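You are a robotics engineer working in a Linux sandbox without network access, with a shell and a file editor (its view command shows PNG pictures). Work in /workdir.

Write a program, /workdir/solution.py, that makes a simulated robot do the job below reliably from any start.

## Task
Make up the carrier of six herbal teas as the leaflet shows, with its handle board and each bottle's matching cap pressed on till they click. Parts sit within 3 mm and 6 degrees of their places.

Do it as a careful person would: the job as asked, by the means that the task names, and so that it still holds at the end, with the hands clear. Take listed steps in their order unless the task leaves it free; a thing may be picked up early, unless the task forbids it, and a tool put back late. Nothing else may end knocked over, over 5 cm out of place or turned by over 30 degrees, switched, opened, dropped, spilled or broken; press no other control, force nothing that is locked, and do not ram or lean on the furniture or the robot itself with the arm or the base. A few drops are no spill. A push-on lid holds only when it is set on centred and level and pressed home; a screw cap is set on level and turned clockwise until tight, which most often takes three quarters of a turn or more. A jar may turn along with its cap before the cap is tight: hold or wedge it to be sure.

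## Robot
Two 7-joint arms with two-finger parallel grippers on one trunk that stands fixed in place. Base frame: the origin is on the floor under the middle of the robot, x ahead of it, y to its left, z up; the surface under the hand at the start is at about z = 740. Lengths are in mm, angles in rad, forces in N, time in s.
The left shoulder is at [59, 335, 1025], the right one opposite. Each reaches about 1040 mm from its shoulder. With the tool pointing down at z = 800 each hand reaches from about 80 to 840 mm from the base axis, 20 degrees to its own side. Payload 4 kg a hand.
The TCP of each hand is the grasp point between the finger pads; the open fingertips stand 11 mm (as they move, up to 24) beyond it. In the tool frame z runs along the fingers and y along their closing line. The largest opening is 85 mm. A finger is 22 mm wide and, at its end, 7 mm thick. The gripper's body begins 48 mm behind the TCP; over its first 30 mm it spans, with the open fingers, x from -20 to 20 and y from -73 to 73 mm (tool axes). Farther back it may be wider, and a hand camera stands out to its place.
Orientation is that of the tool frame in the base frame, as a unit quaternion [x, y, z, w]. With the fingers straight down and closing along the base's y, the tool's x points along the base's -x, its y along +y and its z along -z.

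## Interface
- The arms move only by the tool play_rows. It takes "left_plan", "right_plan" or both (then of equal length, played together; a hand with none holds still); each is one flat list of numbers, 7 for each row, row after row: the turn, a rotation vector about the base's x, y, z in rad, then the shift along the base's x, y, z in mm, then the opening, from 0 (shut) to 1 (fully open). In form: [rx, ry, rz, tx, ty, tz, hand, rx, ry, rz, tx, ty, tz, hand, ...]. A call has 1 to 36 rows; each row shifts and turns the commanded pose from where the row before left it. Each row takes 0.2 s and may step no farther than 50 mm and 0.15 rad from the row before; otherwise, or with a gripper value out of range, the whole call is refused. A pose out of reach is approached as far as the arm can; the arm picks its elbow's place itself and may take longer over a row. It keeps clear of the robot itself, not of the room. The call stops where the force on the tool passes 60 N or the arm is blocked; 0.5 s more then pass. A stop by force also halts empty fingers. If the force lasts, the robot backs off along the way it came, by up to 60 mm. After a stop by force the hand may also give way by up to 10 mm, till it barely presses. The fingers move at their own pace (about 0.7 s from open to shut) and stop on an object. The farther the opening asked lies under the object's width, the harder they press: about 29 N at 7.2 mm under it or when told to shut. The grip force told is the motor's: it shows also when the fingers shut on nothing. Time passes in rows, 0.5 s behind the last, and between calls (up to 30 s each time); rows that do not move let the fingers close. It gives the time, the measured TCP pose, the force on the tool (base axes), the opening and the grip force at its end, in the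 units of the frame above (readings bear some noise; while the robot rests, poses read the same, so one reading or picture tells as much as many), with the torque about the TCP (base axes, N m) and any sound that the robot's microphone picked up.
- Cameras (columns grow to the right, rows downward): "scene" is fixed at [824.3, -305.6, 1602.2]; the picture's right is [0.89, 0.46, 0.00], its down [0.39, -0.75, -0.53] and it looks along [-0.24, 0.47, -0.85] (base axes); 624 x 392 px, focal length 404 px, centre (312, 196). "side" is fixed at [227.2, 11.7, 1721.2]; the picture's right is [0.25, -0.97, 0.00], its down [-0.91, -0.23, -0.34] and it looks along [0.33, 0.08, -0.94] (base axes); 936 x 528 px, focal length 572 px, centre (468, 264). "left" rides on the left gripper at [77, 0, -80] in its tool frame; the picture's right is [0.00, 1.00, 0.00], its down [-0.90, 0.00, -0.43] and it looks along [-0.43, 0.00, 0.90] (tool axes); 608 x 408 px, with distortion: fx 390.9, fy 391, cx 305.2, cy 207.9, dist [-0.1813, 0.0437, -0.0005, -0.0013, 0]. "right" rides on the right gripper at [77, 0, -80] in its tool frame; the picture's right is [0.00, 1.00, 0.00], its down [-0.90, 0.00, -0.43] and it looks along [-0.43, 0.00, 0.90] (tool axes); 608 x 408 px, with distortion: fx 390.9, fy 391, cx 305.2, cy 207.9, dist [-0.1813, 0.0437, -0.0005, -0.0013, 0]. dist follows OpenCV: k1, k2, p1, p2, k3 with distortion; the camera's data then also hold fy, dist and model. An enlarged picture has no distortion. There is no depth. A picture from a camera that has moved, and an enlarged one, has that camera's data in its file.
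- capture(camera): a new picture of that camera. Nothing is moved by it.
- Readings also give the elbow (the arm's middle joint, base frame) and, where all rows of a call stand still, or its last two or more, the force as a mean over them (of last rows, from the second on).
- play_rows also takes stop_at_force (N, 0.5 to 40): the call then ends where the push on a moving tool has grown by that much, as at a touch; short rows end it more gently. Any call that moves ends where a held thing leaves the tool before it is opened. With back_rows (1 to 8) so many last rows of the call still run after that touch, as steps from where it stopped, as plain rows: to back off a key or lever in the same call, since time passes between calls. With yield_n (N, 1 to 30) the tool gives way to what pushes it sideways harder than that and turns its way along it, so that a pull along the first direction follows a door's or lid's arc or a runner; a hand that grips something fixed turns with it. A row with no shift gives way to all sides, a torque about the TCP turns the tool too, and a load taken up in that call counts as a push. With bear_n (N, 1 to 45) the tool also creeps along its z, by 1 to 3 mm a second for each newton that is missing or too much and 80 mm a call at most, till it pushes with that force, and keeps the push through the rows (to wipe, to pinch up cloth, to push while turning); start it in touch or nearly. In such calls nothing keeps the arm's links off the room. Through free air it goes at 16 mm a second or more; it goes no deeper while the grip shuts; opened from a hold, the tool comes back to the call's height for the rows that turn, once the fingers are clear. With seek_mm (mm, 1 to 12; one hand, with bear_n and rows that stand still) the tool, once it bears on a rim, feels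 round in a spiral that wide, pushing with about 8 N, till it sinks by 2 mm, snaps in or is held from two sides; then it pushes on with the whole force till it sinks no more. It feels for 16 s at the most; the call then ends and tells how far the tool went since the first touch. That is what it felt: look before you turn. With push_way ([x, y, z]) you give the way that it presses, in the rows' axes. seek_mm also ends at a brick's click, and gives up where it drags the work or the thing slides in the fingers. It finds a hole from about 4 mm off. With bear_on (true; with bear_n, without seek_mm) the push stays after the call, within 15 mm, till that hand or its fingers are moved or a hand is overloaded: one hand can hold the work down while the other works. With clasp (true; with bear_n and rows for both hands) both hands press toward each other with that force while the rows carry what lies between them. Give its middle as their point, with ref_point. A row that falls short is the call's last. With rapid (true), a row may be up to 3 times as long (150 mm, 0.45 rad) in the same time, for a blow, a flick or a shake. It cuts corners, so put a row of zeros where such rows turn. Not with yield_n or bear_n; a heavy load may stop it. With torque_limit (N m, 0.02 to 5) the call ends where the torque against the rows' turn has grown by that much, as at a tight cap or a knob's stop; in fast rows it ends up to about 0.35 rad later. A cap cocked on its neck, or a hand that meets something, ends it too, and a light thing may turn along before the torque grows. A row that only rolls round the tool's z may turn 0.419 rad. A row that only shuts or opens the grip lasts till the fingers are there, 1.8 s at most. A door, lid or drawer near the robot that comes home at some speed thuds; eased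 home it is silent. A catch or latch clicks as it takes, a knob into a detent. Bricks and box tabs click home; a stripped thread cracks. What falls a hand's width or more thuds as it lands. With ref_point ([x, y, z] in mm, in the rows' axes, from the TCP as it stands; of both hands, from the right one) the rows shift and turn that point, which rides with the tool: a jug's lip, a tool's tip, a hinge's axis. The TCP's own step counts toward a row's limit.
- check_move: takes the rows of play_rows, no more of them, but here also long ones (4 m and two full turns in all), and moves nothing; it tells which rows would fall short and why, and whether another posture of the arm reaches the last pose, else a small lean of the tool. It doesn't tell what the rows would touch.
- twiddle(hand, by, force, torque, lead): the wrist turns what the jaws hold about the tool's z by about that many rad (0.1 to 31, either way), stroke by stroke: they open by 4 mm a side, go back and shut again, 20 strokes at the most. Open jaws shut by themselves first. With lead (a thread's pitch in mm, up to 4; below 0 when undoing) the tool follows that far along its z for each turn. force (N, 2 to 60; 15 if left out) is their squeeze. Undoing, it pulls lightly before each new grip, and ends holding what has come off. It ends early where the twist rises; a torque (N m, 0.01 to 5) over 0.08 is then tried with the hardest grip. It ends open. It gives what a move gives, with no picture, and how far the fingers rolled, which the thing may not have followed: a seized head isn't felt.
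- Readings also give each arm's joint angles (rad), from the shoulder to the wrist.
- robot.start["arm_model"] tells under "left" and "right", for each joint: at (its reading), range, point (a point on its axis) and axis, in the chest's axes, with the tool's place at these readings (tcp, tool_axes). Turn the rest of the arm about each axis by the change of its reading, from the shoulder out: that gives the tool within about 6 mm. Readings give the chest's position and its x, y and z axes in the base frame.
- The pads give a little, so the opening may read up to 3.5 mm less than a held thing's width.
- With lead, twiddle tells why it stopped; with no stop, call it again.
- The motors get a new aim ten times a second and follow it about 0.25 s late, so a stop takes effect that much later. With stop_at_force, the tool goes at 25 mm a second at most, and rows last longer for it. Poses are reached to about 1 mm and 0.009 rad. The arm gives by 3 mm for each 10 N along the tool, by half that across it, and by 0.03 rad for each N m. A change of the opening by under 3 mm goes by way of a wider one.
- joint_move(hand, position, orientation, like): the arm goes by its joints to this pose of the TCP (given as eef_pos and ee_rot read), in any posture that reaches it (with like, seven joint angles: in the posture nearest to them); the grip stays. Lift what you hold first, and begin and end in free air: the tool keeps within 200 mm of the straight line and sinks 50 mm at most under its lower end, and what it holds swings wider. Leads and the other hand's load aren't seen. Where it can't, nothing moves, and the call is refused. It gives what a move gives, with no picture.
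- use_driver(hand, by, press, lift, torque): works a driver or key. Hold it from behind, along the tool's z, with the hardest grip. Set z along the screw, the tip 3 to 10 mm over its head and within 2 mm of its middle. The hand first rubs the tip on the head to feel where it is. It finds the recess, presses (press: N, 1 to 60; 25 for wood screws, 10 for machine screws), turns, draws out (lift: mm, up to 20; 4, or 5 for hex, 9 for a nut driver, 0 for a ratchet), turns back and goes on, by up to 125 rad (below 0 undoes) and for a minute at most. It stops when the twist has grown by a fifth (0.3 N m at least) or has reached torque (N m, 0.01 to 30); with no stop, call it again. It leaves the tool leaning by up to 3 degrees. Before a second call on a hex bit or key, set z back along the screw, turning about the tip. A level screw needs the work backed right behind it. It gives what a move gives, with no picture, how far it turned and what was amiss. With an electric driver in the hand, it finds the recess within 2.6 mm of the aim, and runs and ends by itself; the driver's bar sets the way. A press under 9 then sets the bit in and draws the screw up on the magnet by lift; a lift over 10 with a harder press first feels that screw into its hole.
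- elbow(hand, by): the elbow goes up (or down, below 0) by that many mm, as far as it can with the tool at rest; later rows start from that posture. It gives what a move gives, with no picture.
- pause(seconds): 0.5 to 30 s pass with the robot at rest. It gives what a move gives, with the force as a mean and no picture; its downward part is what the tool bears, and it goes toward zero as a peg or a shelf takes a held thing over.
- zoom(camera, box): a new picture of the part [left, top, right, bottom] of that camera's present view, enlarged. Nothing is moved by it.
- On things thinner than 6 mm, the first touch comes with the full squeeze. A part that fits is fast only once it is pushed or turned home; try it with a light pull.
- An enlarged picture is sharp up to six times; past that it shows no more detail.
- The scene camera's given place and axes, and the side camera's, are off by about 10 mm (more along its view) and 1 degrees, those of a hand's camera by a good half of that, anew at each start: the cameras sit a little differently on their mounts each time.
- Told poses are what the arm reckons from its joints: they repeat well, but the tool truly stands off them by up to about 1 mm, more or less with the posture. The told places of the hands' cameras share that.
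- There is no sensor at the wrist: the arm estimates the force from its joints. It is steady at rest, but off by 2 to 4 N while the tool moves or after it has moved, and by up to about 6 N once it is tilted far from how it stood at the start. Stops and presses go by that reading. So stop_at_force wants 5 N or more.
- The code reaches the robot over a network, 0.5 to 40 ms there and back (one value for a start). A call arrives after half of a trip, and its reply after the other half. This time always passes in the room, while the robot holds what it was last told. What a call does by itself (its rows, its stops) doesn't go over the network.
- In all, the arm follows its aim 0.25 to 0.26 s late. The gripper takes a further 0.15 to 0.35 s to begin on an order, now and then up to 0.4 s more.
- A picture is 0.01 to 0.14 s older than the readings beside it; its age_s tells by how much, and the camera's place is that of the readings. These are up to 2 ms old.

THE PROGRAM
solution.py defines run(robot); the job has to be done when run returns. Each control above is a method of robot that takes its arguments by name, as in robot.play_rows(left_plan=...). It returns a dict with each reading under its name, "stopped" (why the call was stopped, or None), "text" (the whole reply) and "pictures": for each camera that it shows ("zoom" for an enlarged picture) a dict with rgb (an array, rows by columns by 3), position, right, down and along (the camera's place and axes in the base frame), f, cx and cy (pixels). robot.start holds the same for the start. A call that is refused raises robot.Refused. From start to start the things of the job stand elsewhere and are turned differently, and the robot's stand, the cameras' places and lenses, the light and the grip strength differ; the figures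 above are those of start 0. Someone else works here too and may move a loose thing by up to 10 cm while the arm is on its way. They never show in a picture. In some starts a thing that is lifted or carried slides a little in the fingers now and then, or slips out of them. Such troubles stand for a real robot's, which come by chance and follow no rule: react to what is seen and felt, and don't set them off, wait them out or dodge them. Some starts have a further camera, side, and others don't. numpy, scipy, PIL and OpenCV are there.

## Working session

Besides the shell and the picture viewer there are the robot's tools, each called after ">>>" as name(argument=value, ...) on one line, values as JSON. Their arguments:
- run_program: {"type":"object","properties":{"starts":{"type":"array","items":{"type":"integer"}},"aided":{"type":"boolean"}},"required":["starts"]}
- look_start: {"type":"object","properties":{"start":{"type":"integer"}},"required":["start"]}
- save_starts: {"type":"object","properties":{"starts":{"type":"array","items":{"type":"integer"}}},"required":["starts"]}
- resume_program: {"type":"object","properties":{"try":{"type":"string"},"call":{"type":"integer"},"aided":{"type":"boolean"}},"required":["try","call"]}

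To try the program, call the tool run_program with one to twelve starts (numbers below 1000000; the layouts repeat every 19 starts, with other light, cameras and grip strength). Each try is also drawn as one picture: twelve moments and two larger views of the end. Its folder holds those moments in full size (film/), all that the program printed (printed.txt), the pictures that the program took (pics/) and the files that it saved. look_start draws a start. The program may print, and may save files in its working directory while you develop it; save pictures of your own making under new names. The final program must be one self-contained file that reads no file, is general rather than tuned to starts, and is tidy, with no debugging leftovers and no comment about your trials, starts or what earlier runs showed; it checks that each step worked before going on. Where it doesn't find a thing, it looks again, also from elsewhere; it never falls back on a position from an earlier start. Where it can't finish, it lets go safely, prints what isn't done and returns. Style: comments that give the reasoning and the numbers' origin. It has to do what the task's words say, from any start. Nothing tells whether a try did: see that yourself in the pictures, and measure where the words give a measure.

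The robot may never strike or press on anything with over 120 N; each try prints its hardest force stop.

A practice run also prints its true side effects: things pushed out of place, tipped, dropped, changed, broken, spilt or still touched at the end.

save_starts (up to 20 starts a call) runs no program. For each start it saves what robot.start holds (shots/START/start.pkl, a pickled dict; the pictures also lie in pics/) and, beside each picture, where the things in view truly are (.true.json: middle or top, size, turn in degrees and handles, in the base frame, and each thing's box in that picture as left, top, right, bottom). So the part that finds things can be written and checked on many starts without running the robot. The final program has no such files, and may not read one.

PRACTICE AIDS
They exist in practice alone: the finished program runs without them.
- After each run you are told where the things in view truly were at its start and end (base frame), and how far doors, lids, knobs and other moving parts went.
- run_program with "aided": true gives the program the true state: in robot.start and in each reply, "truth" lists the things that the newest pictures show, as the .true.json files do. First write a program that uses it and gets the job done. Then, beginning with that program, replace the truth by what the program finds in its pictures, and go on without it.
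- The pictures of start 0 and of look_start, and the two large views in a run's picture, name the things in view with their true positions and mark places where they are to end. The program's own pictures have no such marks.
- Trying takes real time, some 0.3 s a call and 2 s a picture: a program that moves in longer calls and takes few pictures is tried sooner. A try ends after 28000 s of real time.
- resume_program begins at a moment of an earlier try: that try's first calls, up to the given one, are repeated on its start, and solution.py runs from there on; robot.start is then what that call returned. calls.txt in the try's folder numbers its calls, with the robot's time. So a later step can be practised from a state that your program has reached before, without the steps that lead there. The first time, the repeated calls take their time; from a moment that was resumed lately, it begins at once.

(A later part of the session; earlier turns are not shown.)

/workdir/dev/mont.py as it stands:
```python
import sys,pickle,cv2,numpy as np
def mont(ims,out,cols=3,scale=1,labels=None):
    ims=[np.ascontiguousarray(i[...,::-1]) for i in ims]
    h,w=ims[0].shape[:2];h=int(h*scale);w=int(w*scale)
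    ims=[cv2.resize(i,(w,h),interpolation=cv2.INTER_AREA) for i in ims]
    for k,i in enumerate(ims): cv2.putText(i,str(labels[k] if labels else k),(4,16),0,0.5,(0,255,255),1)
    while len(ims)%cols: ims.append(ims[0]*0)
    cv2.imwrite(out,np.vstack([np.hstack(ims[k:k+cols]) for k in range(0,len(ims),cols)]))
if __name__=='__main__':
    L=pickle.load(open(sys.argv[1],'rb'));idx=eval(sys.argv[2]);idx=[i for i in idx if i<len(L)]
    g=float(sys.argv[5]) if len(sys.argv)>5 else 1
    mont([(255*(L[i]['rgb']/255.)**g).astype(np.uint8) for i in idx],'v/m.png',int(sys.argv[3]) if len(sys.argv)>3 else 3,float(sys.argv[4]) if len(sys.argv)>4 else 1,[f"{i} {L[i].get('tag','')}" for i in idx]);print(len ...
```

```bash
cd /workdir; ls -la dev dev/src; cat dev/src/00_head.py dev/src/20_vision.py
```

```text
dev:
total 80
drwxr-xr-x 3 agent agent 4096 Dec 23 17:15 .
drwxr-xr-x 8 agent agent 4096 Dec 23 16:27 ..
-rw-r--r-- 1 agent agent 7114 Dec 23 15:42 aided1.py
-rw-r--r-- 1 agent agent 3306 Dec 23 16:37 cal_off.py
-rw-r--r-- 1 agent agent 2067 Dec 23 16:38 cal_off2.py
-rw-r--r-- 1 agent agent 2071 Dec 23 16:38 cal_true.pkl
-rw-r--r-- 1 agent agent 7689 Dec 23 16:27 collect1.py
-rw-r--r-- 1 agent agent  681 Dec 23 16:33 data.py
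-rw-r--r-- 1 agent agent  744 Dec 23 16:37 lib.py
-rw-r--r-- 1 agent agent  327 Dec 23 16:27 load.py
-rw-r--r-- 1 agent agent  904 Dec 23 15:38 mont.py
-rw-r--r-- 1 agent agent  434 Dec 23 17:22 off.py
-rw-r--r-- 1 agent agent 1233 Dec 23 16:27 recorder.py
-rw-r--r-- 1 agent agent 1252 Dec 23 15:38 rect.py
drwxr-xr-x 2 agent agent 4096 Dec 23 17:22 src
-rw-r--r-- 1 agent agent  964 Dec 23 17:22 t_det.py
-rw-r--r-- 1 agent agent 2597 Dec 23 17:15 t_dim.py
-rw-r--r-- 1 agent agent 2345 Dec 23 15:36 x_base.py

dev/src:
total 48
drwxr-xr-x 2 agent agent  4096 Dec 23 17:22 .
drwxr-xr-x 3 agent agent  4096 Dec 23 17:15 ..
-rw-r--r-- 1 agent agent  2031 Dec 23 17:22 00_head.py
-rw-r--r-- 1 agent agent 10428 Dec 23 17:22 20_vision.py
-rw-r--r-- 1 agent agent  9605 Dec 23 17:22 30_hand.py
-rw-r--r-- 1 agent agent  8638 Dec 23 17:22 40_things.py
"""Makes up the carrier of six herbal teas in the leaflet's order: two dividers,
the handle board, the yellow, red and green bottles, then their caps.

Everything is found with the hands' cameras, each first trued against its own
fingers. A part is looked at again just before it is gripped, and the carrier
just before a part goes in. Parts are lowered by touch and checked by eye.
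Lengths are in mm; yaw and tilt in degrees. A pose is (place, axes as columns).
"""
import copy

import cv2
import numpy as np
from scipy.spatial.transform import Rotation as Rot

UP = np.array([0.0, 0.0, 1.0])
TABLE = 740.0   # height of the worktop
WALL = 494.0    # y of the wall at the robot's left


class Setback(Exception):
    """A step did not go as meant; the job looks again and tries anew."""


# ---------------------------------------------------------------- poses

def spin(yaw):
    return Rot.from_euler('z', yaw, degrees=True).as_matrix()


def tool(yaw, tilt):
    """Tool axes: fingers down, camera on the far side, turned by yaw about the
    vertical, the wrist leaning back by tilt about the closing line."""
    return spin(yaw) @ Rot.from_euler('xy', [180, -tilt], degrees=True).as_matrix()


def turn(vector):
    return Rot.from_rotvec(vector).as_matrix()


def rotvec(axes):
    return Rot.from_matrix(axes).as_rotvec()


def heading(vector):
    return np.degrees(np.arctan2(vector[1], vector[0]))


def place(pose, points):
    return pose[0] + np.asarray(points, float) @ pose[1].T


def join(outer, inner):
    return place(outer, inner[0]), outer[1] @ inner[1]


def undo(pose):
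    return -pose[0] @ pose[1], pose[1].T


def at(x, y, z, yaw=0.0):
    return np.array([x, y, z], float), spin(yaw)


def raised(pose, height):
    return pose[0] + height * UP, pose[1]


def lattice(*spans):
    """All combinations of (limit, step) ranges; a 0 stands for no move."""
    axes = [np.arange(-s[0], s[0] + 1e-6, s[1]) if s else [0.0] for s in spans]
    return np.stack(np.meshgrid(*axes), -1).reshape(-1, len(spans))


# ---------------------------------------------------------------- pictures

# Mixes of red, green and blue in which a thing's edges stand out.
GREY, BLUE, WOOD = (1 / 3, 1 / 3, 1 / 3), (0, 0, 1), (1, 0, -1)
TINT = {'yellow': (0.6, 0.4, -1), 'red': (1, -0.5, -0.5), 'green': (-1.4, 1.4, 0)}


def colour_cast(pictures):
    """A camera's colour of grey: most of what it sees is the grey worktop."""
    rgb = np.vstack([p['rgb'][::4, ::4].reshape(-1, 3) for p in pictures]).astype(float)
    rgb = rgb[(rgb.min(1) > 30) & (rgb.max(1) < 240) & (rgb.min(1) > 0.65 * rgb.max(1))]
    return np.median(rgb / rgb.mean(1, keepdims=True), 0)


class View:
    """A picture with its colour cast taken out, and its camera's pose."""

    def __init__(self, picture, cast, pose):
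        self.lens = picture
        self.eye, self.axes = pose
        rgb = np.minimum(picture['rgb'] / cast, 255 / cast.max()).astype(np.float32)
        self.rgb = cv2.GaussianBlur(rgb, (0, 0), 0.7)
        self.clear = np.ones(rgb.shape[:2], np.float32)

    def pixels(self, points):
        d = (points - self.eye) @ self.axes
        x, y = (d[..., k] / np.maximum(d[..., 2], 1.0) for k in (0, 1))
        if 'dist' in self.lens:
            k1, k2, p1, p2, k3 = self.lens['dist']
            r2 = np.minimum(x * x + y * y, 2.0)
            k = 1 + r2 * (k1 + r2 * (k2 + r2 * k3))
            x, y = (x * k + 2 * p1 * x * y + p2 * (r2 + 2 * x * x),
                    y * k + p1 * (r2 + 2 * y * y) + 2 * p2 * x * y)
        f = self.lens['f']
        uv = np.stack([self.lens['cx'] + f * x, self.lens['cy'] + self.lens.get('fy', f) * y], -1)
        return np.clip(uv, -9999, 9999)

    def across(self, points, tangents):
        """Pixels of edge points, and the edges' left in the picture."""
        uv = self.pixels(points)
        along = self.pixels(points + 0.2 * tangents) - uv
        return uv, along[..., ::-1] * [1, -1] / (np.linalg.norm(along, axis=-1, keepdims=True) + 1e-9)

    def scale(self, point):
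        return self.lens['f'] / np.linalg.norm(point - self.eye)

    def read(self, image, uv):
        """The image's values at an array of pixels; 0 outside it."""
        grid = uv.reshape(-1, uv.shape[-2], 2).astype(np.float32)
        values = cv2.remap(image, grid[..., 0], grid[..., 1], cv2.INTER_LINEAR)
        return values.reshape(uv.shape[:-1] + image.shape[2:])

    def sees(self, uv):
        return self.read(self.clear, uv) > 0.999

    def colours(self, points):
        uv = self.pixels(points)
        return self.read(self.rgb, uv)[self.sees(uv)]

    def channel(self, mix):
        """One mix of the colours, or with None all three."""
        return self.rgb if mix is None else self.rgb @ np.array(mix, np.float32)

    def without(self, hulls):
        """The view less what these convex clouds of points cover."""
        view = copy.copy(self)
        view.clear = self.clear.copy()
        for points in hulls:
            if ((points - self.eye) @ self.axes[:, 2]).min() > 5:
                cv2.fillConvexPoly(view.clear, cv2.convexHull(self.pixels(points).round().astype(np.int32)), 0)
        return view


def path(*corners, step=3.0):
    """Edge samples (point, tangent) along a line whose brighter side is on its left."""
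    rows = []
    for a, b in zip(np.array(corners[:-1], float), np.array(corners[1:], float)):
        length = np.linalg.norm(b - a)
        n = max(1, int(length / step))
        rows += [np.r_[a + (b - a) * (k + 0.5) / n, (b - a) / length] for k in range(n)]
    return np.array(rows)


def ring(radius, z, sense=1):
    """A level circle's edge samples; sense 1 if it is brighter inside, -1 if outside."""
    a = np.arange(48) * 2 * np.pi / 48
    return np.c_[radius * np.cos(a), radius * np.sin(a), z + 0 * a,
                 -sense * np.sin(a), sense * np.cos(a), 0 * a]


def fit(views, edges, mix, pose, slack, reach=2.5):
    """Moves a pose till a shape's edges lie on those of the pictures. edges(eye)
    gives those seen from there, slack is how far the pose may be off along and
    about its own axes (mm, rad), reach how far an edge is sought (mm).
    Gives the pose and the share of the edges in view that agree with it."""
    images = [view.channel(mix) for view in views]
    slack, moved = np.array(slack, float), np.zeros(6)
    for span in reach * np.array([1, 1, 0.6, 0.4, 0.25, 0, 0]):
        rows, gaps, weights, agree = [], [], [], []
        for view, image in zip(views, images):
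            shape = edges(place(undo(pose), view.eye))
            points = place(pose, shape[:, :3])
            uv, left = view.across(points, shape[:, 3:] @ pose[1].T)
            scale = view.scale(points.mean(0))
            wide = max(2.0, max(span, 0.6) * scale)
            s = np.arange(-np.ceil(wide) - 1, np.ceil(wide) + 1.1, 0.5)
            line, along = uv[:, None] + left[:, None] * s[:, None], left[:, None, ::-1] * [-1, 1]
            profile = sum(view.read(image, line + k * along) for k in (-1, 0, 1)) / 3
            rise = profile[:, 2:] - profile[:, :-2]
            rise = np.linalg.norm(rise, axis=2) / 1.5 if mix is None else rise
            a, b, c, s = rise[:, :-2], rise[:, 1:-1], rise[:, 2:], s[2:-2]
            # A picture's grain makes steps of up to 1.5 grey levels a pixel.
            peak = np.where((b >= a) & (b > c) & (b > 1.5), b, 0)
            best = np.arange(len(b)), np.argmax(np.sqrt(peak) * np.exp(-0.7 * (s / wide) ** 2), 1)
            gap = s[best[1]] + 0.25 * np.clip((a - c) / np.minimum(a - 2 * b + c, -1e-6), -2, 2)[best]
            seen = view.sees(uv + 2 * left) & view.sees(uv - 2 * left)
            pull = np.stack([((view.pixels(points + 0.1 * axis) - uv) * left).sum(1) / 0.1
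                             for axis in pose[1].T], 1)
            rows.append(np.c_[pull, np.cross(shape[:, :3], pull)] / wide)
            gaps.append(gap / wide)
            weights.append(seen * peak[best] / (peak[best] + 4))
            agree.append(((np.abs(gap) < max(0.8, 0.5 * scale)) & (peak[best] > 0))[seen])
        rows, gaps, weights = np.vstack(rows) * slack, np.hstack(gaps), np.hstack(weights)
        step = np.zeros(6)
        for _ in range(4):
            # Edges further off than a third of the search count less and less.
            w = weights / (0.3 + (gaps - rows @ step) ** 2 / 0.3) ** 2
            step = np.linalg.solve((rows.T * w) @ rows + np.eye(6), (rows.T * w) @ gaps - moved)
        moved += step
        pose = join(pose, ((step * slack)[:3], turn((step * slack)[3:])))
    agree = np.hstack(agree)
    return pose, agree.sum() / max(len(agree), 0.25 * len(shape))


def nudge(view, edges, mix, pose, ways):
    """The best for a shape of a set of moves, each (shift, turn) in the pose's own axes."""
    shape = edges(place(undo(pose), view.eye))
    shape = shape[::1 + len(shape) // 70]
    places, axes = place(pose, ways[:, :3]), pose[1] @ turn(ways[:, 3:])
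    points, tangents = (np.einsum('kij,nj->kni', axes, shape[:, k:k + 3]) for k in (0, 3))
    uv, left = view.across(places[:, None] + points, tangents)
    wide = max(1.5, view.scale(place(pose, shape[:, :3].mean(0))))
    image = cv2.GaussianBlur(view.channel(mix), (0, 0), wide / 2)
    rise = view.read(image, uv + wide * left) - view.read(image, uv - wide * left)
    rise = np.linalg.norm(rise, axis=2) if mix is None else rise
    best = np.argmax((rise / (np.abs(rise) + 10) * view.sees(uv)).sum(1))
    return places[best], axes[best]


def search(views, shape, mix, foot, middle, half, yaws=(0.0,), count=16):
    """Seeks the level edges of a thing whose foot is at that height, within half
    (x, y) of a middle. All pictures are laid on the edges' plane, where only what
    lies in it coincides. Gives (score, pose), best first."""
    step = 1.5
    rim = int(np.linalg.norm(shape[:, :2], axis=1).max() / step) + 2
    x, y = (m + step * np.arange(-int(h / step) - rim, int(h / step) + rim + 1)
            for m, h in zip(middle[:2], np.broadcast_to(half, 2)))
    grid = np.stack([*np.meshgrid(x, y, indexing='ij'), np.full((len(x), len(y)), foot + shape[0, 2])], -1)
    slope, seen = np.zeros((len(x), len(y), 2), np.float32), np.zeros((len(x), len(y)), np.float32)
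    for view in views:
        uv = view.pixels(grid.astype(np.float32))
        rise = np.stack(np.gradient(cv2.GaussianBlur(view.read(view.channel(mix), uv), (0, 0), 0.8)), -1)
        valid = cv2.erode(view.sees(uv).astype(np.uint8), np.ones((5, 5), np.uint8))
        slope += valid[..., None] * rise / (np.linalg.norm(rise, axis=2, keepdims=True) + 2.5)
        seen += valid
    slope /= np.maximum(seen, 1)[..., None]
    best, best_yaw = np.zeros(seen.shape), np.zeros(seen.shape)
    for yaw in yaws:
        points, along = (shape[:, k:k + 3] @ spin(yaw).T for k in (0, 3))
        stamp = np.zeros((2 * rim + 1, 2 * rim + 1, 3), np.float32)
        np.add.at(stamp, tuple((points[:, :2] / step).round().astype(int).T + rim),
                  np.c_[-along[:, 1], along[:, 0], np.ones(len(shape))] / len(shape))
        score = sum(cv2.filter2D(slope[..., k], -1, stamp[..., k]) for k in (0, 1))
        score /= np.maximum(0.7, cv2.filter2D(np.minimum(seen, 1), -1, stamp[..., 2]))
        best_yaw[score > best], best = yaw, np.maximum(best, score)
    best, found = best[rim:-rim, rim:-rim].copy(), []
    while len(found) < count and best.max() > 0.25:
        i, j = np.unravel_index(np.argmax(best), best.shape)
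        found.append((best[i, j], at(x[i + rim], y[j + rim], foot, best_yaw[i + rim, j + rim])))
        cv2.circle(best, (int(j), int(i)), 16, 0, -1)
    return found


def hues(rgb):
    """Hue (degrees, red at 0, from -90) and saturation of rows of colours."""
    if not len(rgb):
        return np.zeros(0), np.zeros(0)
    hsv = cv2.cvtColor(np.asarray(rgb, np.float32)[None], cv2.COLOR_RGB2HSV)[0]
    return (hsv[:, 0] + 90) % 360 - 90, hsv[:, 1]


def shares(rgb):
    """How much of these colours is yellow, red, green and grey. The wood's hue is
    30, the caps' are 42, 2 and 140; a gleam pales them but keeps the hue."""
    hue, sat = hues(rgb)
    kinds = {'yellow': (hue > 34) & (hue < 56) & (sat > 0.35), 'red': (np.abs(hue - 2) < 17) & (sat > 0.3),
             'green': (hue > 95) & (hue < 175) & (sat > 0.13), 'wood': (hue > 19) & (hue < 37) & (sat > 0.15),
             'grey': sat < 0.13}
    return {name: found.sum() / max(1, len(hue)) for name, found in kinds.items()}
```

```bash
cd /workdir; cat dev/src/30_hand.py
```

```text
# ---------------------------------------------------------------- the arms

# A hand's camera in its tool frame as it is meant to be mounted: place; right, down, along.
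LENS = np.array([77.0, 0.0, -80.0]), np.array([[0, 1, 0], [-0.9026, 0, -0.4305], [-0.4305, 0, 0.9026]]).T
WIDE = 85.0


def tip(opening):
    """How far the fingertips stand beyond the TCP: they swing on links 57 mm long."""
    return 10.8 + np.sqrt(57.15 ** 2 - (opening / 2 - 5) ** 2) - 43.04


def pad_edges(eye):
    """Edges of the wide-open black pads (22 x 38 mm) and of their light backing."""
    y, z = 43.0, tip(WIDE)
    one = np.vstack([path((10.7, y + 1.5, z - 5), (10.7, y + 1.5, z - 36), step=1),
                     path((10.7, y + 6.65, z - 36), (10.7, y + 6.65, z - 14), step=1),
                     path((10.7, y + 3, z - 37.76), (10.7, y + 6, z - 37.76), step=0.5),
                     path((-6.5, y, z), (6.5, y, z), step=1),
                     path((-11.4, y, z - 36), (-11.4, y, z - 6), step=1)])
    return np.vstack([one, one * [1, -1, 1, -1, 1, -1]])


def skin(solid, step=12.0):
    """Points on a solid: (middle, half sizes, whether it is round about its z)."""
    middle, half, is_round = solid
    axes = [np.linspace(-1, 1, int(2 * h / step) + 2) for h in half]
    points = np.stack(np.meshgrid(*axes), -1).reshape(-1, 3)
    points = points[np.abs(points).max(1) > 0.999]
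    if is_round:
        flat = points[:, :2]
        flat *= np.abs(flat).max(1, keepdims=True) / (np.linalg.norm(flat, axis=1, keepdims=True) + 1e-9)
    return np.array(middle) + points * half


def finger_hulls(opening):
    """Each pad and each link, with a little to spare, in the tool frame."""
    y, z = opening / 2, tip(opening)
    pad = [(x, b, c) for x in (-12, 12) for b, c in
           ((y - 0.5, z), (y + 8, z), (y + 14, z - 15), (y + 14, z - 40), (y - 0.5, z - 40))]
    link = [(x, b, c) for x in (-15, 16) for b, c in
            ((y + 4, z - 38), (y + 20, z - 32), (y + 32, z - 39), (y / 2 + 58, -48),
             (y / 2 + 58, -62), (y / 2 + 4, -62))]
    return [np.array(hull) * [1, side, 1] for hull in (pad, link) for side in (1, -1)]


def hand_points(opening):
    """Points all over the hand and wrist, in the tool frame."""
    points = [hull[k] + share * (hull[j] - hull[k]) for hull in finger_hulls(opening)
              for k in range(len(hull)) for j in range(k) for share in (0, 0.33, 0.67, 1)]
    body = [((0, 0, -68), (20, 73, 20), False), ((0, 0, -109), (38, 38, 21), True),
            ((-42, 0, -100), (13, 14, 22), False), ((82, 0, -97), (19, 14, 19), False),
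            ((41, 0, -145), (41, 46, 15), False), ((0, 0, -200), (47, 47, 70), True)]
    return np.vstack([np.unique(np.round(np.array(points) / 1.5) * 1.5, axis=0)] + [skin(s, 18) for s in body])


class Hand:
    """One arm with its camera. Rows move the commanded pose, which the robot keeps
    from call to call and follows with a small chance error. So that pose, the aim,
    is kept here too: steering by the readings would add one such error to the next."""

    def __init__(self, robot, side):
        self.robot, self.side = robot, side
        model = robot.start['arm_model'][side]
        joints = np.array(model['point'])
        self.shoulder = joints[1] + robot.start['chest position']
        self.stretch = np.linalg.norm(joints[3] - joints[1]) + np.linalg.norm(joints[5] - joints[3])
        self.length = np.linalg.norm(model['tcp'] - joints[5])
        self.skew = np.zeros(3), np.eye(3)
        self.lens, self.cast = LENS, np.ones(3)
        self.load = self.hold = None        # the thing held, and its pose in the tool frame
        self.clicked, self.moves = False, 0
        self.read(robot.start)
        self.aim, self.ask = self.pose, self.opening

    def read(self, reply):
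        side = self.side
        self.told = (np.array(reply[side + '_eef_pos'], float),
                     Rot.from_quat(reply[side + '_ee_rot']).as_matrix())
        self.pose = self.told[0] + self.skew[0], self.skew[1] @ self.told[1]
        self.opening = float(reply[side + '_opening'])
        self.joints = reply[side + '_joint angles']
        self.stopped = reply.get('stopped')

    def spare(self, pose):
        """How much reach is left at a pose; the last 10 mm of stretch are too slack to use."""
        return self.stretch - 10 - np.linalg.norm(pose[0] - self.length * pose[1][:, 2] - self.shoulder)

    def within_reach(self, pose):
        """The pose, its wrist leaning toward the shoulder as far as it must to get there."""
        for _ in range(25):
            if self.spare(pose) >= 0:
                break
            axis = np.cross(pose[1][:, 2], pose[0] - self.shoulder)
            pose = pose[0], turn(0.02 * axis / np.linalg.norm(axis)) @ pose[1]
        return pose

    def play(self, steps, **options):
        """Plays (turn, shift) rows; True if they all ran."""
        for k in range(0, len(steps), 36):
            part = steps[k:k + 36]
            plan = [float(v) for twist, shift in part for v in (*twist, *shift, min(1.0, self.ask / WIDE))]
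            reply = self.robot.play_rows(**{self.side + '_plan': plan}, **options)
            self.read(reply)
            self.clicked |= any(line.startswith('heard') and ('snap' in line or 'click' in line)
                                for line in reply['text'].splitlines())
            if self.stopped:
                # After a touch the aim stays on the rows' line, else it is the reading.
                way = sum(shift for _, shift in part)
                if 'line' in self.stopped and np.any(way) and not any(np.any(twist) for twist, _ in part):
                    self.aim = self.aim[0] + way * ((self.pose[0] - self.aim[0]) @ way) / (way @ way), self.aim[1]
                else:
                    self.aim, self.moves = self.pose, 1
                return False
            for twist, shift in part:
                self.aim = self.aim[0] + shift, turn(twist) @ self.aim[1]
        return True

    def go(self, *poses, opening=None, pace=45.0):
        """Goes through free air by straight legs, eased at their ends, at pace mm a row."""
        self.ask = self.ask if opening is None else opening
        steps = []
        for start, goal in zip((self.aim,) + poses, poses):
            shift, twist = goal[0] - start[0], rotvec(goal[1] @ start[1].T)
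            rows = max(np.linalg.norm(shift) / pace, np.linalg.norm(twist) / (pace * 0.003))
            share = np.ones(int(np.ceil(rows + 1.0)) if rows > 0.4 else 1)
            share[[0, -1]] = 0.5
            steps += [(twist * s, shift * s) for s in share / share.sum()]
        if not self.play(steps):
            raise Setback('a move was stopped: ' + self.stopped)
        off, askew = self.pose[0] - self.aim[0], rotvec(self.pose[1] @ self.aim[1].T)
        if np.linalg.norm(off) > 4.0 or np.linalg.norm(askew) > 0.04:
            self.aim, self.moves = self.pose, 1
            raise Setback('the arm fell short')
        # The aim began as one reading: a running mean of the later ones trues it.
        self.moves += 1
        share = max(0.15, 1.0 / (self.moves + 1))
        self.aim = self.aim[0] + share * off, turn(share * askew) @ self.aim[1]

    def feel(self, force, *legs, way=-UP):
        """Moves by legs of (mm, mm a row) until a touch; True if it touched."""
        steps = []
        for length, pace in legs:
            n = int(np.ceil(length / pace))
            steps += [(np.zeros(3), way * length / n) for _ in range(n)]
        return not self.play(steps, stop_at_force=force)

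    def grip(self, opening):
        self.ask = opening
        self.play([(np.zeros(3), np.zeros(3))] * 2)

    def picture(self):
        return self.robot.capture(camera=self.side)['pictures'][self.side]

    def calibrate(self, pictures):
        """The camera sits up to 2 cm and a degree off its mount. The open fingers,
        which it always sees, show where it is. True if they were made out."""
        self.cast = colour_cast(pictures)
        views = [View(picture, self.cast, LENS) for picture in pictures]
        ways = lattice((18, 1.5), (18, 1.5), (27, 3), 0, 0, 0)
        fits = [fit(views, pad_edges, GREY, nudge(view, pad_edges, GREY, at(0, 0, 0), ways),
                    (5, 5, 5, 0.02, 0.02, 0.02), 3) for view in views[-2:]]
        pose, agree = max(fits, key=lambda found: found[1])
        self.lens = join(undo(pose), LENS)
        dbg('calib', self.side, agree, self.lens[0] - LENS[0], self.cast)
        return agree > 0.7

    def view(self, picture):
        """A picture as a view from the trued camera, less the fingers."""
        told = np.array(picture['position']), np.column_stack([picture[k] for k in ('right', 'down', 'along')])
        pose = join((told[0], Rot.from_matrix(told[1]).as_matrix()), undo(LENS))
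        view = View(picture, self.cast, join(pose, self.lens))
        view.tool = pose
        return view.without([place(pose, hull) for hull in finger_hulls(self.opening)])

    def look(self):
        """A new view. The camera's told place and the tool's differ by a millimetre
        or so with the posture; the aim is kept in the camera's reckoning."""
        view = self.view(self.picture())
        self.aim = self.aim[0] + view.tool[0] - self.pose[0], view.tool[1] @ self.pose[1].T @ self.aim[1]
        self.skew = view.tool[0] - self.told[0], view.tool[1] @ self.told[1].T
        self.pose = view.tool
        return view

    def carrying(self, pose):
        """The tool's pose that brings the load to a pose."""
        return join(pose, undo(self.hold))
```

```bash
cd /workdir; cat dev/src/40_things.py; cat dev/lib.py dev/off.py dev/t_det.py dev/recorder.py
```

```text
# ---------------------------------------------------------------- the parts
# Each has its origin in the middle of its foot and its z up; a board's x runs along it.
# The carrier's x points away from the robot and its y to the left. Sizes are measured.

FLOOR = 8.0     # the carrier's floor
HEIGHT = {'carrier': 62.0, 'divider': 66.0, 'handle': 170.0, 'bottle': 124.0, 'cap': 14.5}
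WIDTH = {'divider': 5.0, 'handle': 5.0, 'bottle': 31.0, 'cap': 38.0}     # between the pads
SOLIDS = {
    'carrier': [((0, 0, 31), (65.5, 95.5, 31), False)],
    'rack': [((0, 0, 9), (57, 50, 9), False)],
    'divider': [((0, 0, 33), (56.5, 2.5, 33), False)],
    'handle': [((0, 0, 41), (86.5, 2.5, 41), False), ((0, 0, 104), (76, 2.5, 22), False),
               ((0, 0, 148), (56, 2.5, 22), False)],
    'bottle': [((0, 0, 48), (25.5, 25.5, 48), True), ((0, 0, 110), (18, 18, 14), True)],
    'cap': [((0, 0, 7.25), (19, 19, 7.25), True)]}
# One half of a board's outline (x, z), from the foot up to the middle of the top.
OUTLINE = {
    'divider': [(56.5, 0), (56.5, 66), (5.5, 66), (3.25, 61), (3.25, 33)],
    'handle': [(86.5, 0), (86.5, 68), (56, 126), (56, 156), (54.9, 161.4), (51.9, 165.9),
               (47.4, 168.9), (42, 170), (0, 170)]}
RIM = np.vstack([path(*[(x * a, y * b, 62) for a, b in ((1, -1), (1, 1), (-1, 1), (-1, -1), (1, -1))][::sense])
                 for x, y, sense in ((65.5, 95.5, 1), (57.5, 87.5, -1))])
MOUTH, TEA_LINE = ring(13.07, 124, -1), ring(18.5, 101.5)     # inside the lip; the white neck's foot
CAP_TOP = ring(18.95, 14.5)


def board_edges(kind, eye):
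    """The edges of a board's narrow faces, which are lit from above, as far as they face the eye."""
    rows = []
    for side in (1, -1):
        corners = np.array([(side * x, 0, z) for x, z in OUTLINE[kind]], float)
        facing = [side * np.cross(b - a, eye - a)[1] > 0.15 * np.linalg.norm(b - a) * np.linalg.norm(eye - a)
                  and b[0] * side < a[0] * side and b[2] >= a[2] for a, b in zip(corners, corners[1:])]
        y = np.array([0, 2.5 * side, 0])
        for k in np.nonzero(facing)[0]:
            a, b = corners[k], corners[k + 1]
            rows += [path(a + y, b + y), path(b - y, a - y)]
            if not facing[k - 1]:
                rows.append(path(a - 0.7 * y, a + 0.7 * y, step=0.5))
            if b[0] and not facing[k + 1]:
                rows.append(path(b + 0.7 * y, b - 0.7 * y, step=0.5))
    return np.vstack(rows) if rows else path((-9, 2.5, 0), (9, 2.5, 0))


def bottle_edges(eye):
    """The mouth, and the neck's foot where the collar (radius 17.8, 10 mm higher) doesn't hide it."""
    past = TEA_LINE[:, :2] + (eye[:2] - TEA_LINE[:, :2]) * 10 / max(20.0, eye[2] - 101.5)
    return np.vstack([MOUTH, TEA_LINE[np.linalg.norm(past, axis=1) > 18.4]])


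def cap_outline(eye):
    """A cap against what is behind it: the foot on the eye's side, the top on the other."""
    near = CAP_TOP[:, :2] @ eye[:2] > 18.95 ** 2
    return CAP_TOP - np.outer(near, [0, 0, 14.5, 0, 0, 0])


class Thing:
    def __init__(self, kind, pose, colour=None):
        self.kind, self.pose, self.colour = kind, pose, colour
        self.mix = TINT[colour] if kind == 'cap' else BLUE if kind == 'bottle' else WOOD
        self.seat = None        # its pose in the carrier, once it is in

    def __str__(self):
        return ' '.join(filter(None, (self.colour, self.kind)))

    def edges(self, eye):
        if self.kind in OUTLINE:
            return board_edges(self.kind, eye)
        return bottle_edges(eye) if self.kind == 'bottle' else RIM if self.kind == 'carrier' else CAP_TOP

    def hulls(self, above=-np.inf):
        """Its solids as clouds of points, as far as they stand above a height."""
        clouds = [place(self.pose, skin(solid)) for solid in SOLIDS[self.kind]]
        return [np.maximum(c, [-np.inf, -np.inf, above]) for c in clouds if c[:, 2].max() > above + 3]

    def gap(self, points):
        """The least distance of points from it; below 0 if one is inside."""
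        local, least = place(undo(self.pose), points), np.inf
        for middle, half, is_round in SOLIDS[self.kind]:
            d = np.abs(local - middle)
            if is_round:
                d[:, 0], d[:, 1] = np.hypot(d[:, 0], d[:, 1]), 0
            d -= half
            least = min(least, (np.linalg.norm(np.maximum(d, 0), axis=1) + np.minimum(d.max(1), 0)).min())
        return least

    def fitted(self, views, pose=None, rise=1.5):
        """Its pose in the views, standing level, and how well that agrees."""
        yaw = 0.0 if self.kind in ('bottle', 'cap') else 0.03
        return fit(views, self.edges, self.mix, pose or self.pose, (3, 3, rise, 0, 0, yaw))

    def tint(self, views):
        """The shares of colours on a cap's top, or on a bottle's shoulder and label's borders."""
        found = []
        for view in views:
            eye = place(undo(self.pose), view.eye)
            if self.kind == 'cap':
                points = np.vstack([ring(r, 14.5)[:, :3] for r in (3, 7, 11, 15)])
            else:
                points = np.vstack([ring(r, z)[:, :3] for r, z in ((21, 98), (22.5, 95), (25.3, 73.5), (25.3, 22.5))])
                # The shoulder slopes; the label is only clear from 20 degrees off the vertical.
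                points = points[points[:, :2] @ eye[:2] / 25 - 25 > np.where(points[:, 2] > 90, -10, 0.35 * eye[2] - 25)]
            if len(points):
                found.append(view.colours(place(self.pose, points)))
        return shares(np.vstack(found) if found else [])


def find_carrier(views, middle, half, yaws):
    best = None, 0.55
    for _, pose in search(views, RIM, WOOD, TABLE, middle, half, yaws, 2):
        carrier = Thing('carrier', pose)
        carrier.pose, agree = carrier.fitted(views)
        dbg('carrier?', carrier.pose[0], agree)
        best = max(best, (carrier, agree), key=lambda found: found[1])
    return best[0]


def find_boards(views, kind, middle, half):
    """Boards that stand in the rack, whose plate is 4 mm thick."""
    top = board_edges(kind, 999 * UP)
    top = top[top[:, 2] == HEIGHT[kind]]
    found = []
    for score, pose in search(views, top, WOOD, TABLE + 4, middle, half, np.arange(-45, 46, 2.0), 4):
        board = Thing(kind, pose)
        pose = nudge(min(views, key=lambda v: np.linalg.norm(v.eye - board.pose[0])), board.edges, WOOD, pose,
                     lattice((9, 1), 0, 0, 0, 0, 0))
        board.pose, agree = board.fitted(views, pose)
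        dbg(kind + '?', board.pose[0], score, agree)
        if score > 0.5 and agree > 0.5 and all(np.linalg.norm(b.pose[0] - pose[0]) > 30 for b in found):
            found.append(board)
    return found


def find_bottles(views, middle, half):
    found = []
    for score, pose in search(views, MOUTH, BLUE, TABLE, middle, half, count=24):
        bottle = Thing('bottle', pose)
        bottle.pose, agree = bottle.fitted(views)
        tint = bottle.tint(views)
        dbg('bottle?', bottle.pose[0], '%.2f %.2f' % (score, agree), {k: round(float(v), 2) for k, v in tint.items()})
        # The green bottles' tea is nearly black: only their labels have the colour.
        if score > 0.5 and agree > 0.6 and tint['grey'] < 0.7:
            bottle.colour = max(('yellow', 'red', 'green'), key=lambda c: tint[c] + (0.25 if c == 'green' else 0))
            found.append((agree, bottle))
    return [bottle for _, bottle in sorted(found, key=lambda f: -f[0])]


def find_caps(views, colour, middle, half):
    """Discs of the cap's size that are evenly of its colour and lie on the grey worktop:
    the leaflet's printed caps have brown round them, another job's plug has slots."""
    found = []
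    for score, pose in search(views, CAP_TOP, TINT[colour], TABLE, middle, half, count=8):
        cap = Thing('cap', pose, colour)
        near = sorted((v for v in views if v.sees(v.pixels(place(pose, CAP_TOP[:, :3]))).mean() > 0.7),
                      key=lambda v: -Thing('cap', pose, colour).tint([v])[colour])[:2]
        if not near:
            continue
        cap.pose, agree = cap.fitted(near)
        top = near[0].colours(place(cap.pose, np.vstack([ring(r, 14.5)[:, :3] for r in (3, 6, 9, 12)]))).sum(1)
        even = np.percentile(top, 3) / np.median(top)
        around = shares(near[0].colours(place(cap.pose, ring(28, 7)[:, :3])))['grey']
        dbg(colour, 'cap?', cap.pose[0], '%.2f %.2f tint %.2f even %.2f around %.2f' % (score, agree, cap.tint(near[:1])[colour], even, around))
        if agree > 0.6 and cap.tint(near[:1])[colour] > 0.8 and even > 0.8 and around > 0.35:
            found.append(cap)
    return found
import glob,sys
for _f in sorted(glob.glob('/workdir/dev/src/*.py')): exec(compile(open(_f).read(),_f,'exec'),globals())
sys.path.insert(0,'/workdir/dev')
from data import shots,load
from mont import mont
import pickle,time
np.set_printoptions(precision=2,suppress=True,linewidth=200,sign=' ')
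def dbg(*a): pass
def draw(view,shape,pose,im=None,k=3,col=(0,255,255)):
    if im is None: im=cv2.resize((255*(np.clip(view.rgb,0,255)/255.)**.6*(0.7+0.3*view.clear[...,None])).astype(np.uint8),None,fx=k,fy=k,interpolation=cv2.INTER_CUBIC)
    if callable(shape): shape=shape((view.eye-pose[0])@pose[1])
    for u,v in (view.pixels(place(pose,shape[:,:3]))+.5)*k-.5: cv2.circle(im,(int(round(u)),int(round(v))),1 if k>1 else 0,col,-1)
    return im
from lib import *
class Fake:
    def __init__(s,start): s.start=start
def views(d):
    S=shots(d);start=load(d)[0][3];out={}
    for cam,ns in(('left',(0,11,13,15,17,21)),('right',(0,2,4,6))):
        V=[s for s in S if s['cam']==cam];h=Hand(Fake(start),cam)
        h.calibrate([s['pic'] for s in V if s['n'] in ns])
        for s in V:
            h.opening=s['w'];out[s['n'] or cam]=h.view(s['pic'])
    return out,S[0]['truth']
from off import *
import lib
if len(sys.argv)>1: lib.dbg=print
def show(name,found,T):
    o=[]
    for f in found:
        key={'bottle':f'{f.colour} tea','cap':f'{f.colour} bottle cap'}.get(f.kind,f.kind)
        G=[np.array(t['centre'][:2]) for t in T if key in t['name']];e=min(np.linalg.norm(f.pose[0][:2]-g) for g in G)
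        o.append('%.1f'%e if e<6 else 'WRONG %s@%d,%d'%(f,*f.pose[0][:2]))
    return f'{name}[{len(found)}] '+' '.join(o)
for d in sorted(glob.glob('runs/008_*'))[:int(sys.argv[1]) if len(sys.argv)>1 else 99]:
    V,T=views(d);S=[V[n] for n in(13,15,17,19,21)];t0=time.time()
    print(d[-2:],show('carrier',[find_carrier(S,(620,120),(180,220),np.arange(-45,46,1.5))],T),show('div',find_boards(S,'divider',(720,-80),130),T),show('handle',find_boards(S,'handle',(720,-80),130),T),
      show('bottle',find_bottles(S,(600,150),(280,350)),T),show('cap',sum((find_caps(S,c,(600,50),(280,400)) for c in TINT),[]),T),'%.1fs'%(time.time()-t0))


# ---- development only: records every call
import cv2 as _cv, pickle as _pk, builtins as _bi, traceback as _tb
_LOG = open('log.txt', 'w')
class _Rec:
    def __init__(s, robot):
        s._r = robot; s.Refused = robot.Refused; s.start = robot.start; s.f = open('rec.pkl', 'wb'); s.n = 0; s._dump('start', {}, robot.start)
    def _dump(s, name, k, r):
        q = dict(r)
        if 'pictures' in q: q['pictures'] = {c: {a: (b if a != 'rgb' else _cv.imencode('.png', b)[1].tobytes()) for a, b in p.items()} for c, p in r['pictures'].items()}
        _pk.dump((s.n, name, k, q), s.f); s.f.flush()
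    def __getattr__(s, name):
        def call(**k):
            s.n += 1
            try: r = getattr(s._r, name)(**k)
            except s.Refused as e:
                s._dump(name, k, {'refused': str(e)}); raise
            s._dump(name, k, r); return r
        return call
_run = run
_REC = None
def dbg(*a): _bi.print(f'[{_REC.n if _REC else 0}]', *a, file=_LOG, flush=True)
def print(*a):
    dbg('PRINT', *a); _bi.print(*a)
def run(robot):
    global _REC
    np.set_printoptions(precision=2, suppress=True, linewidth=200)
    _REC = _Rec(robot)
    try: _run(_REC)
    except Exception:
        dbg(_tb.format_exc()); raise
```

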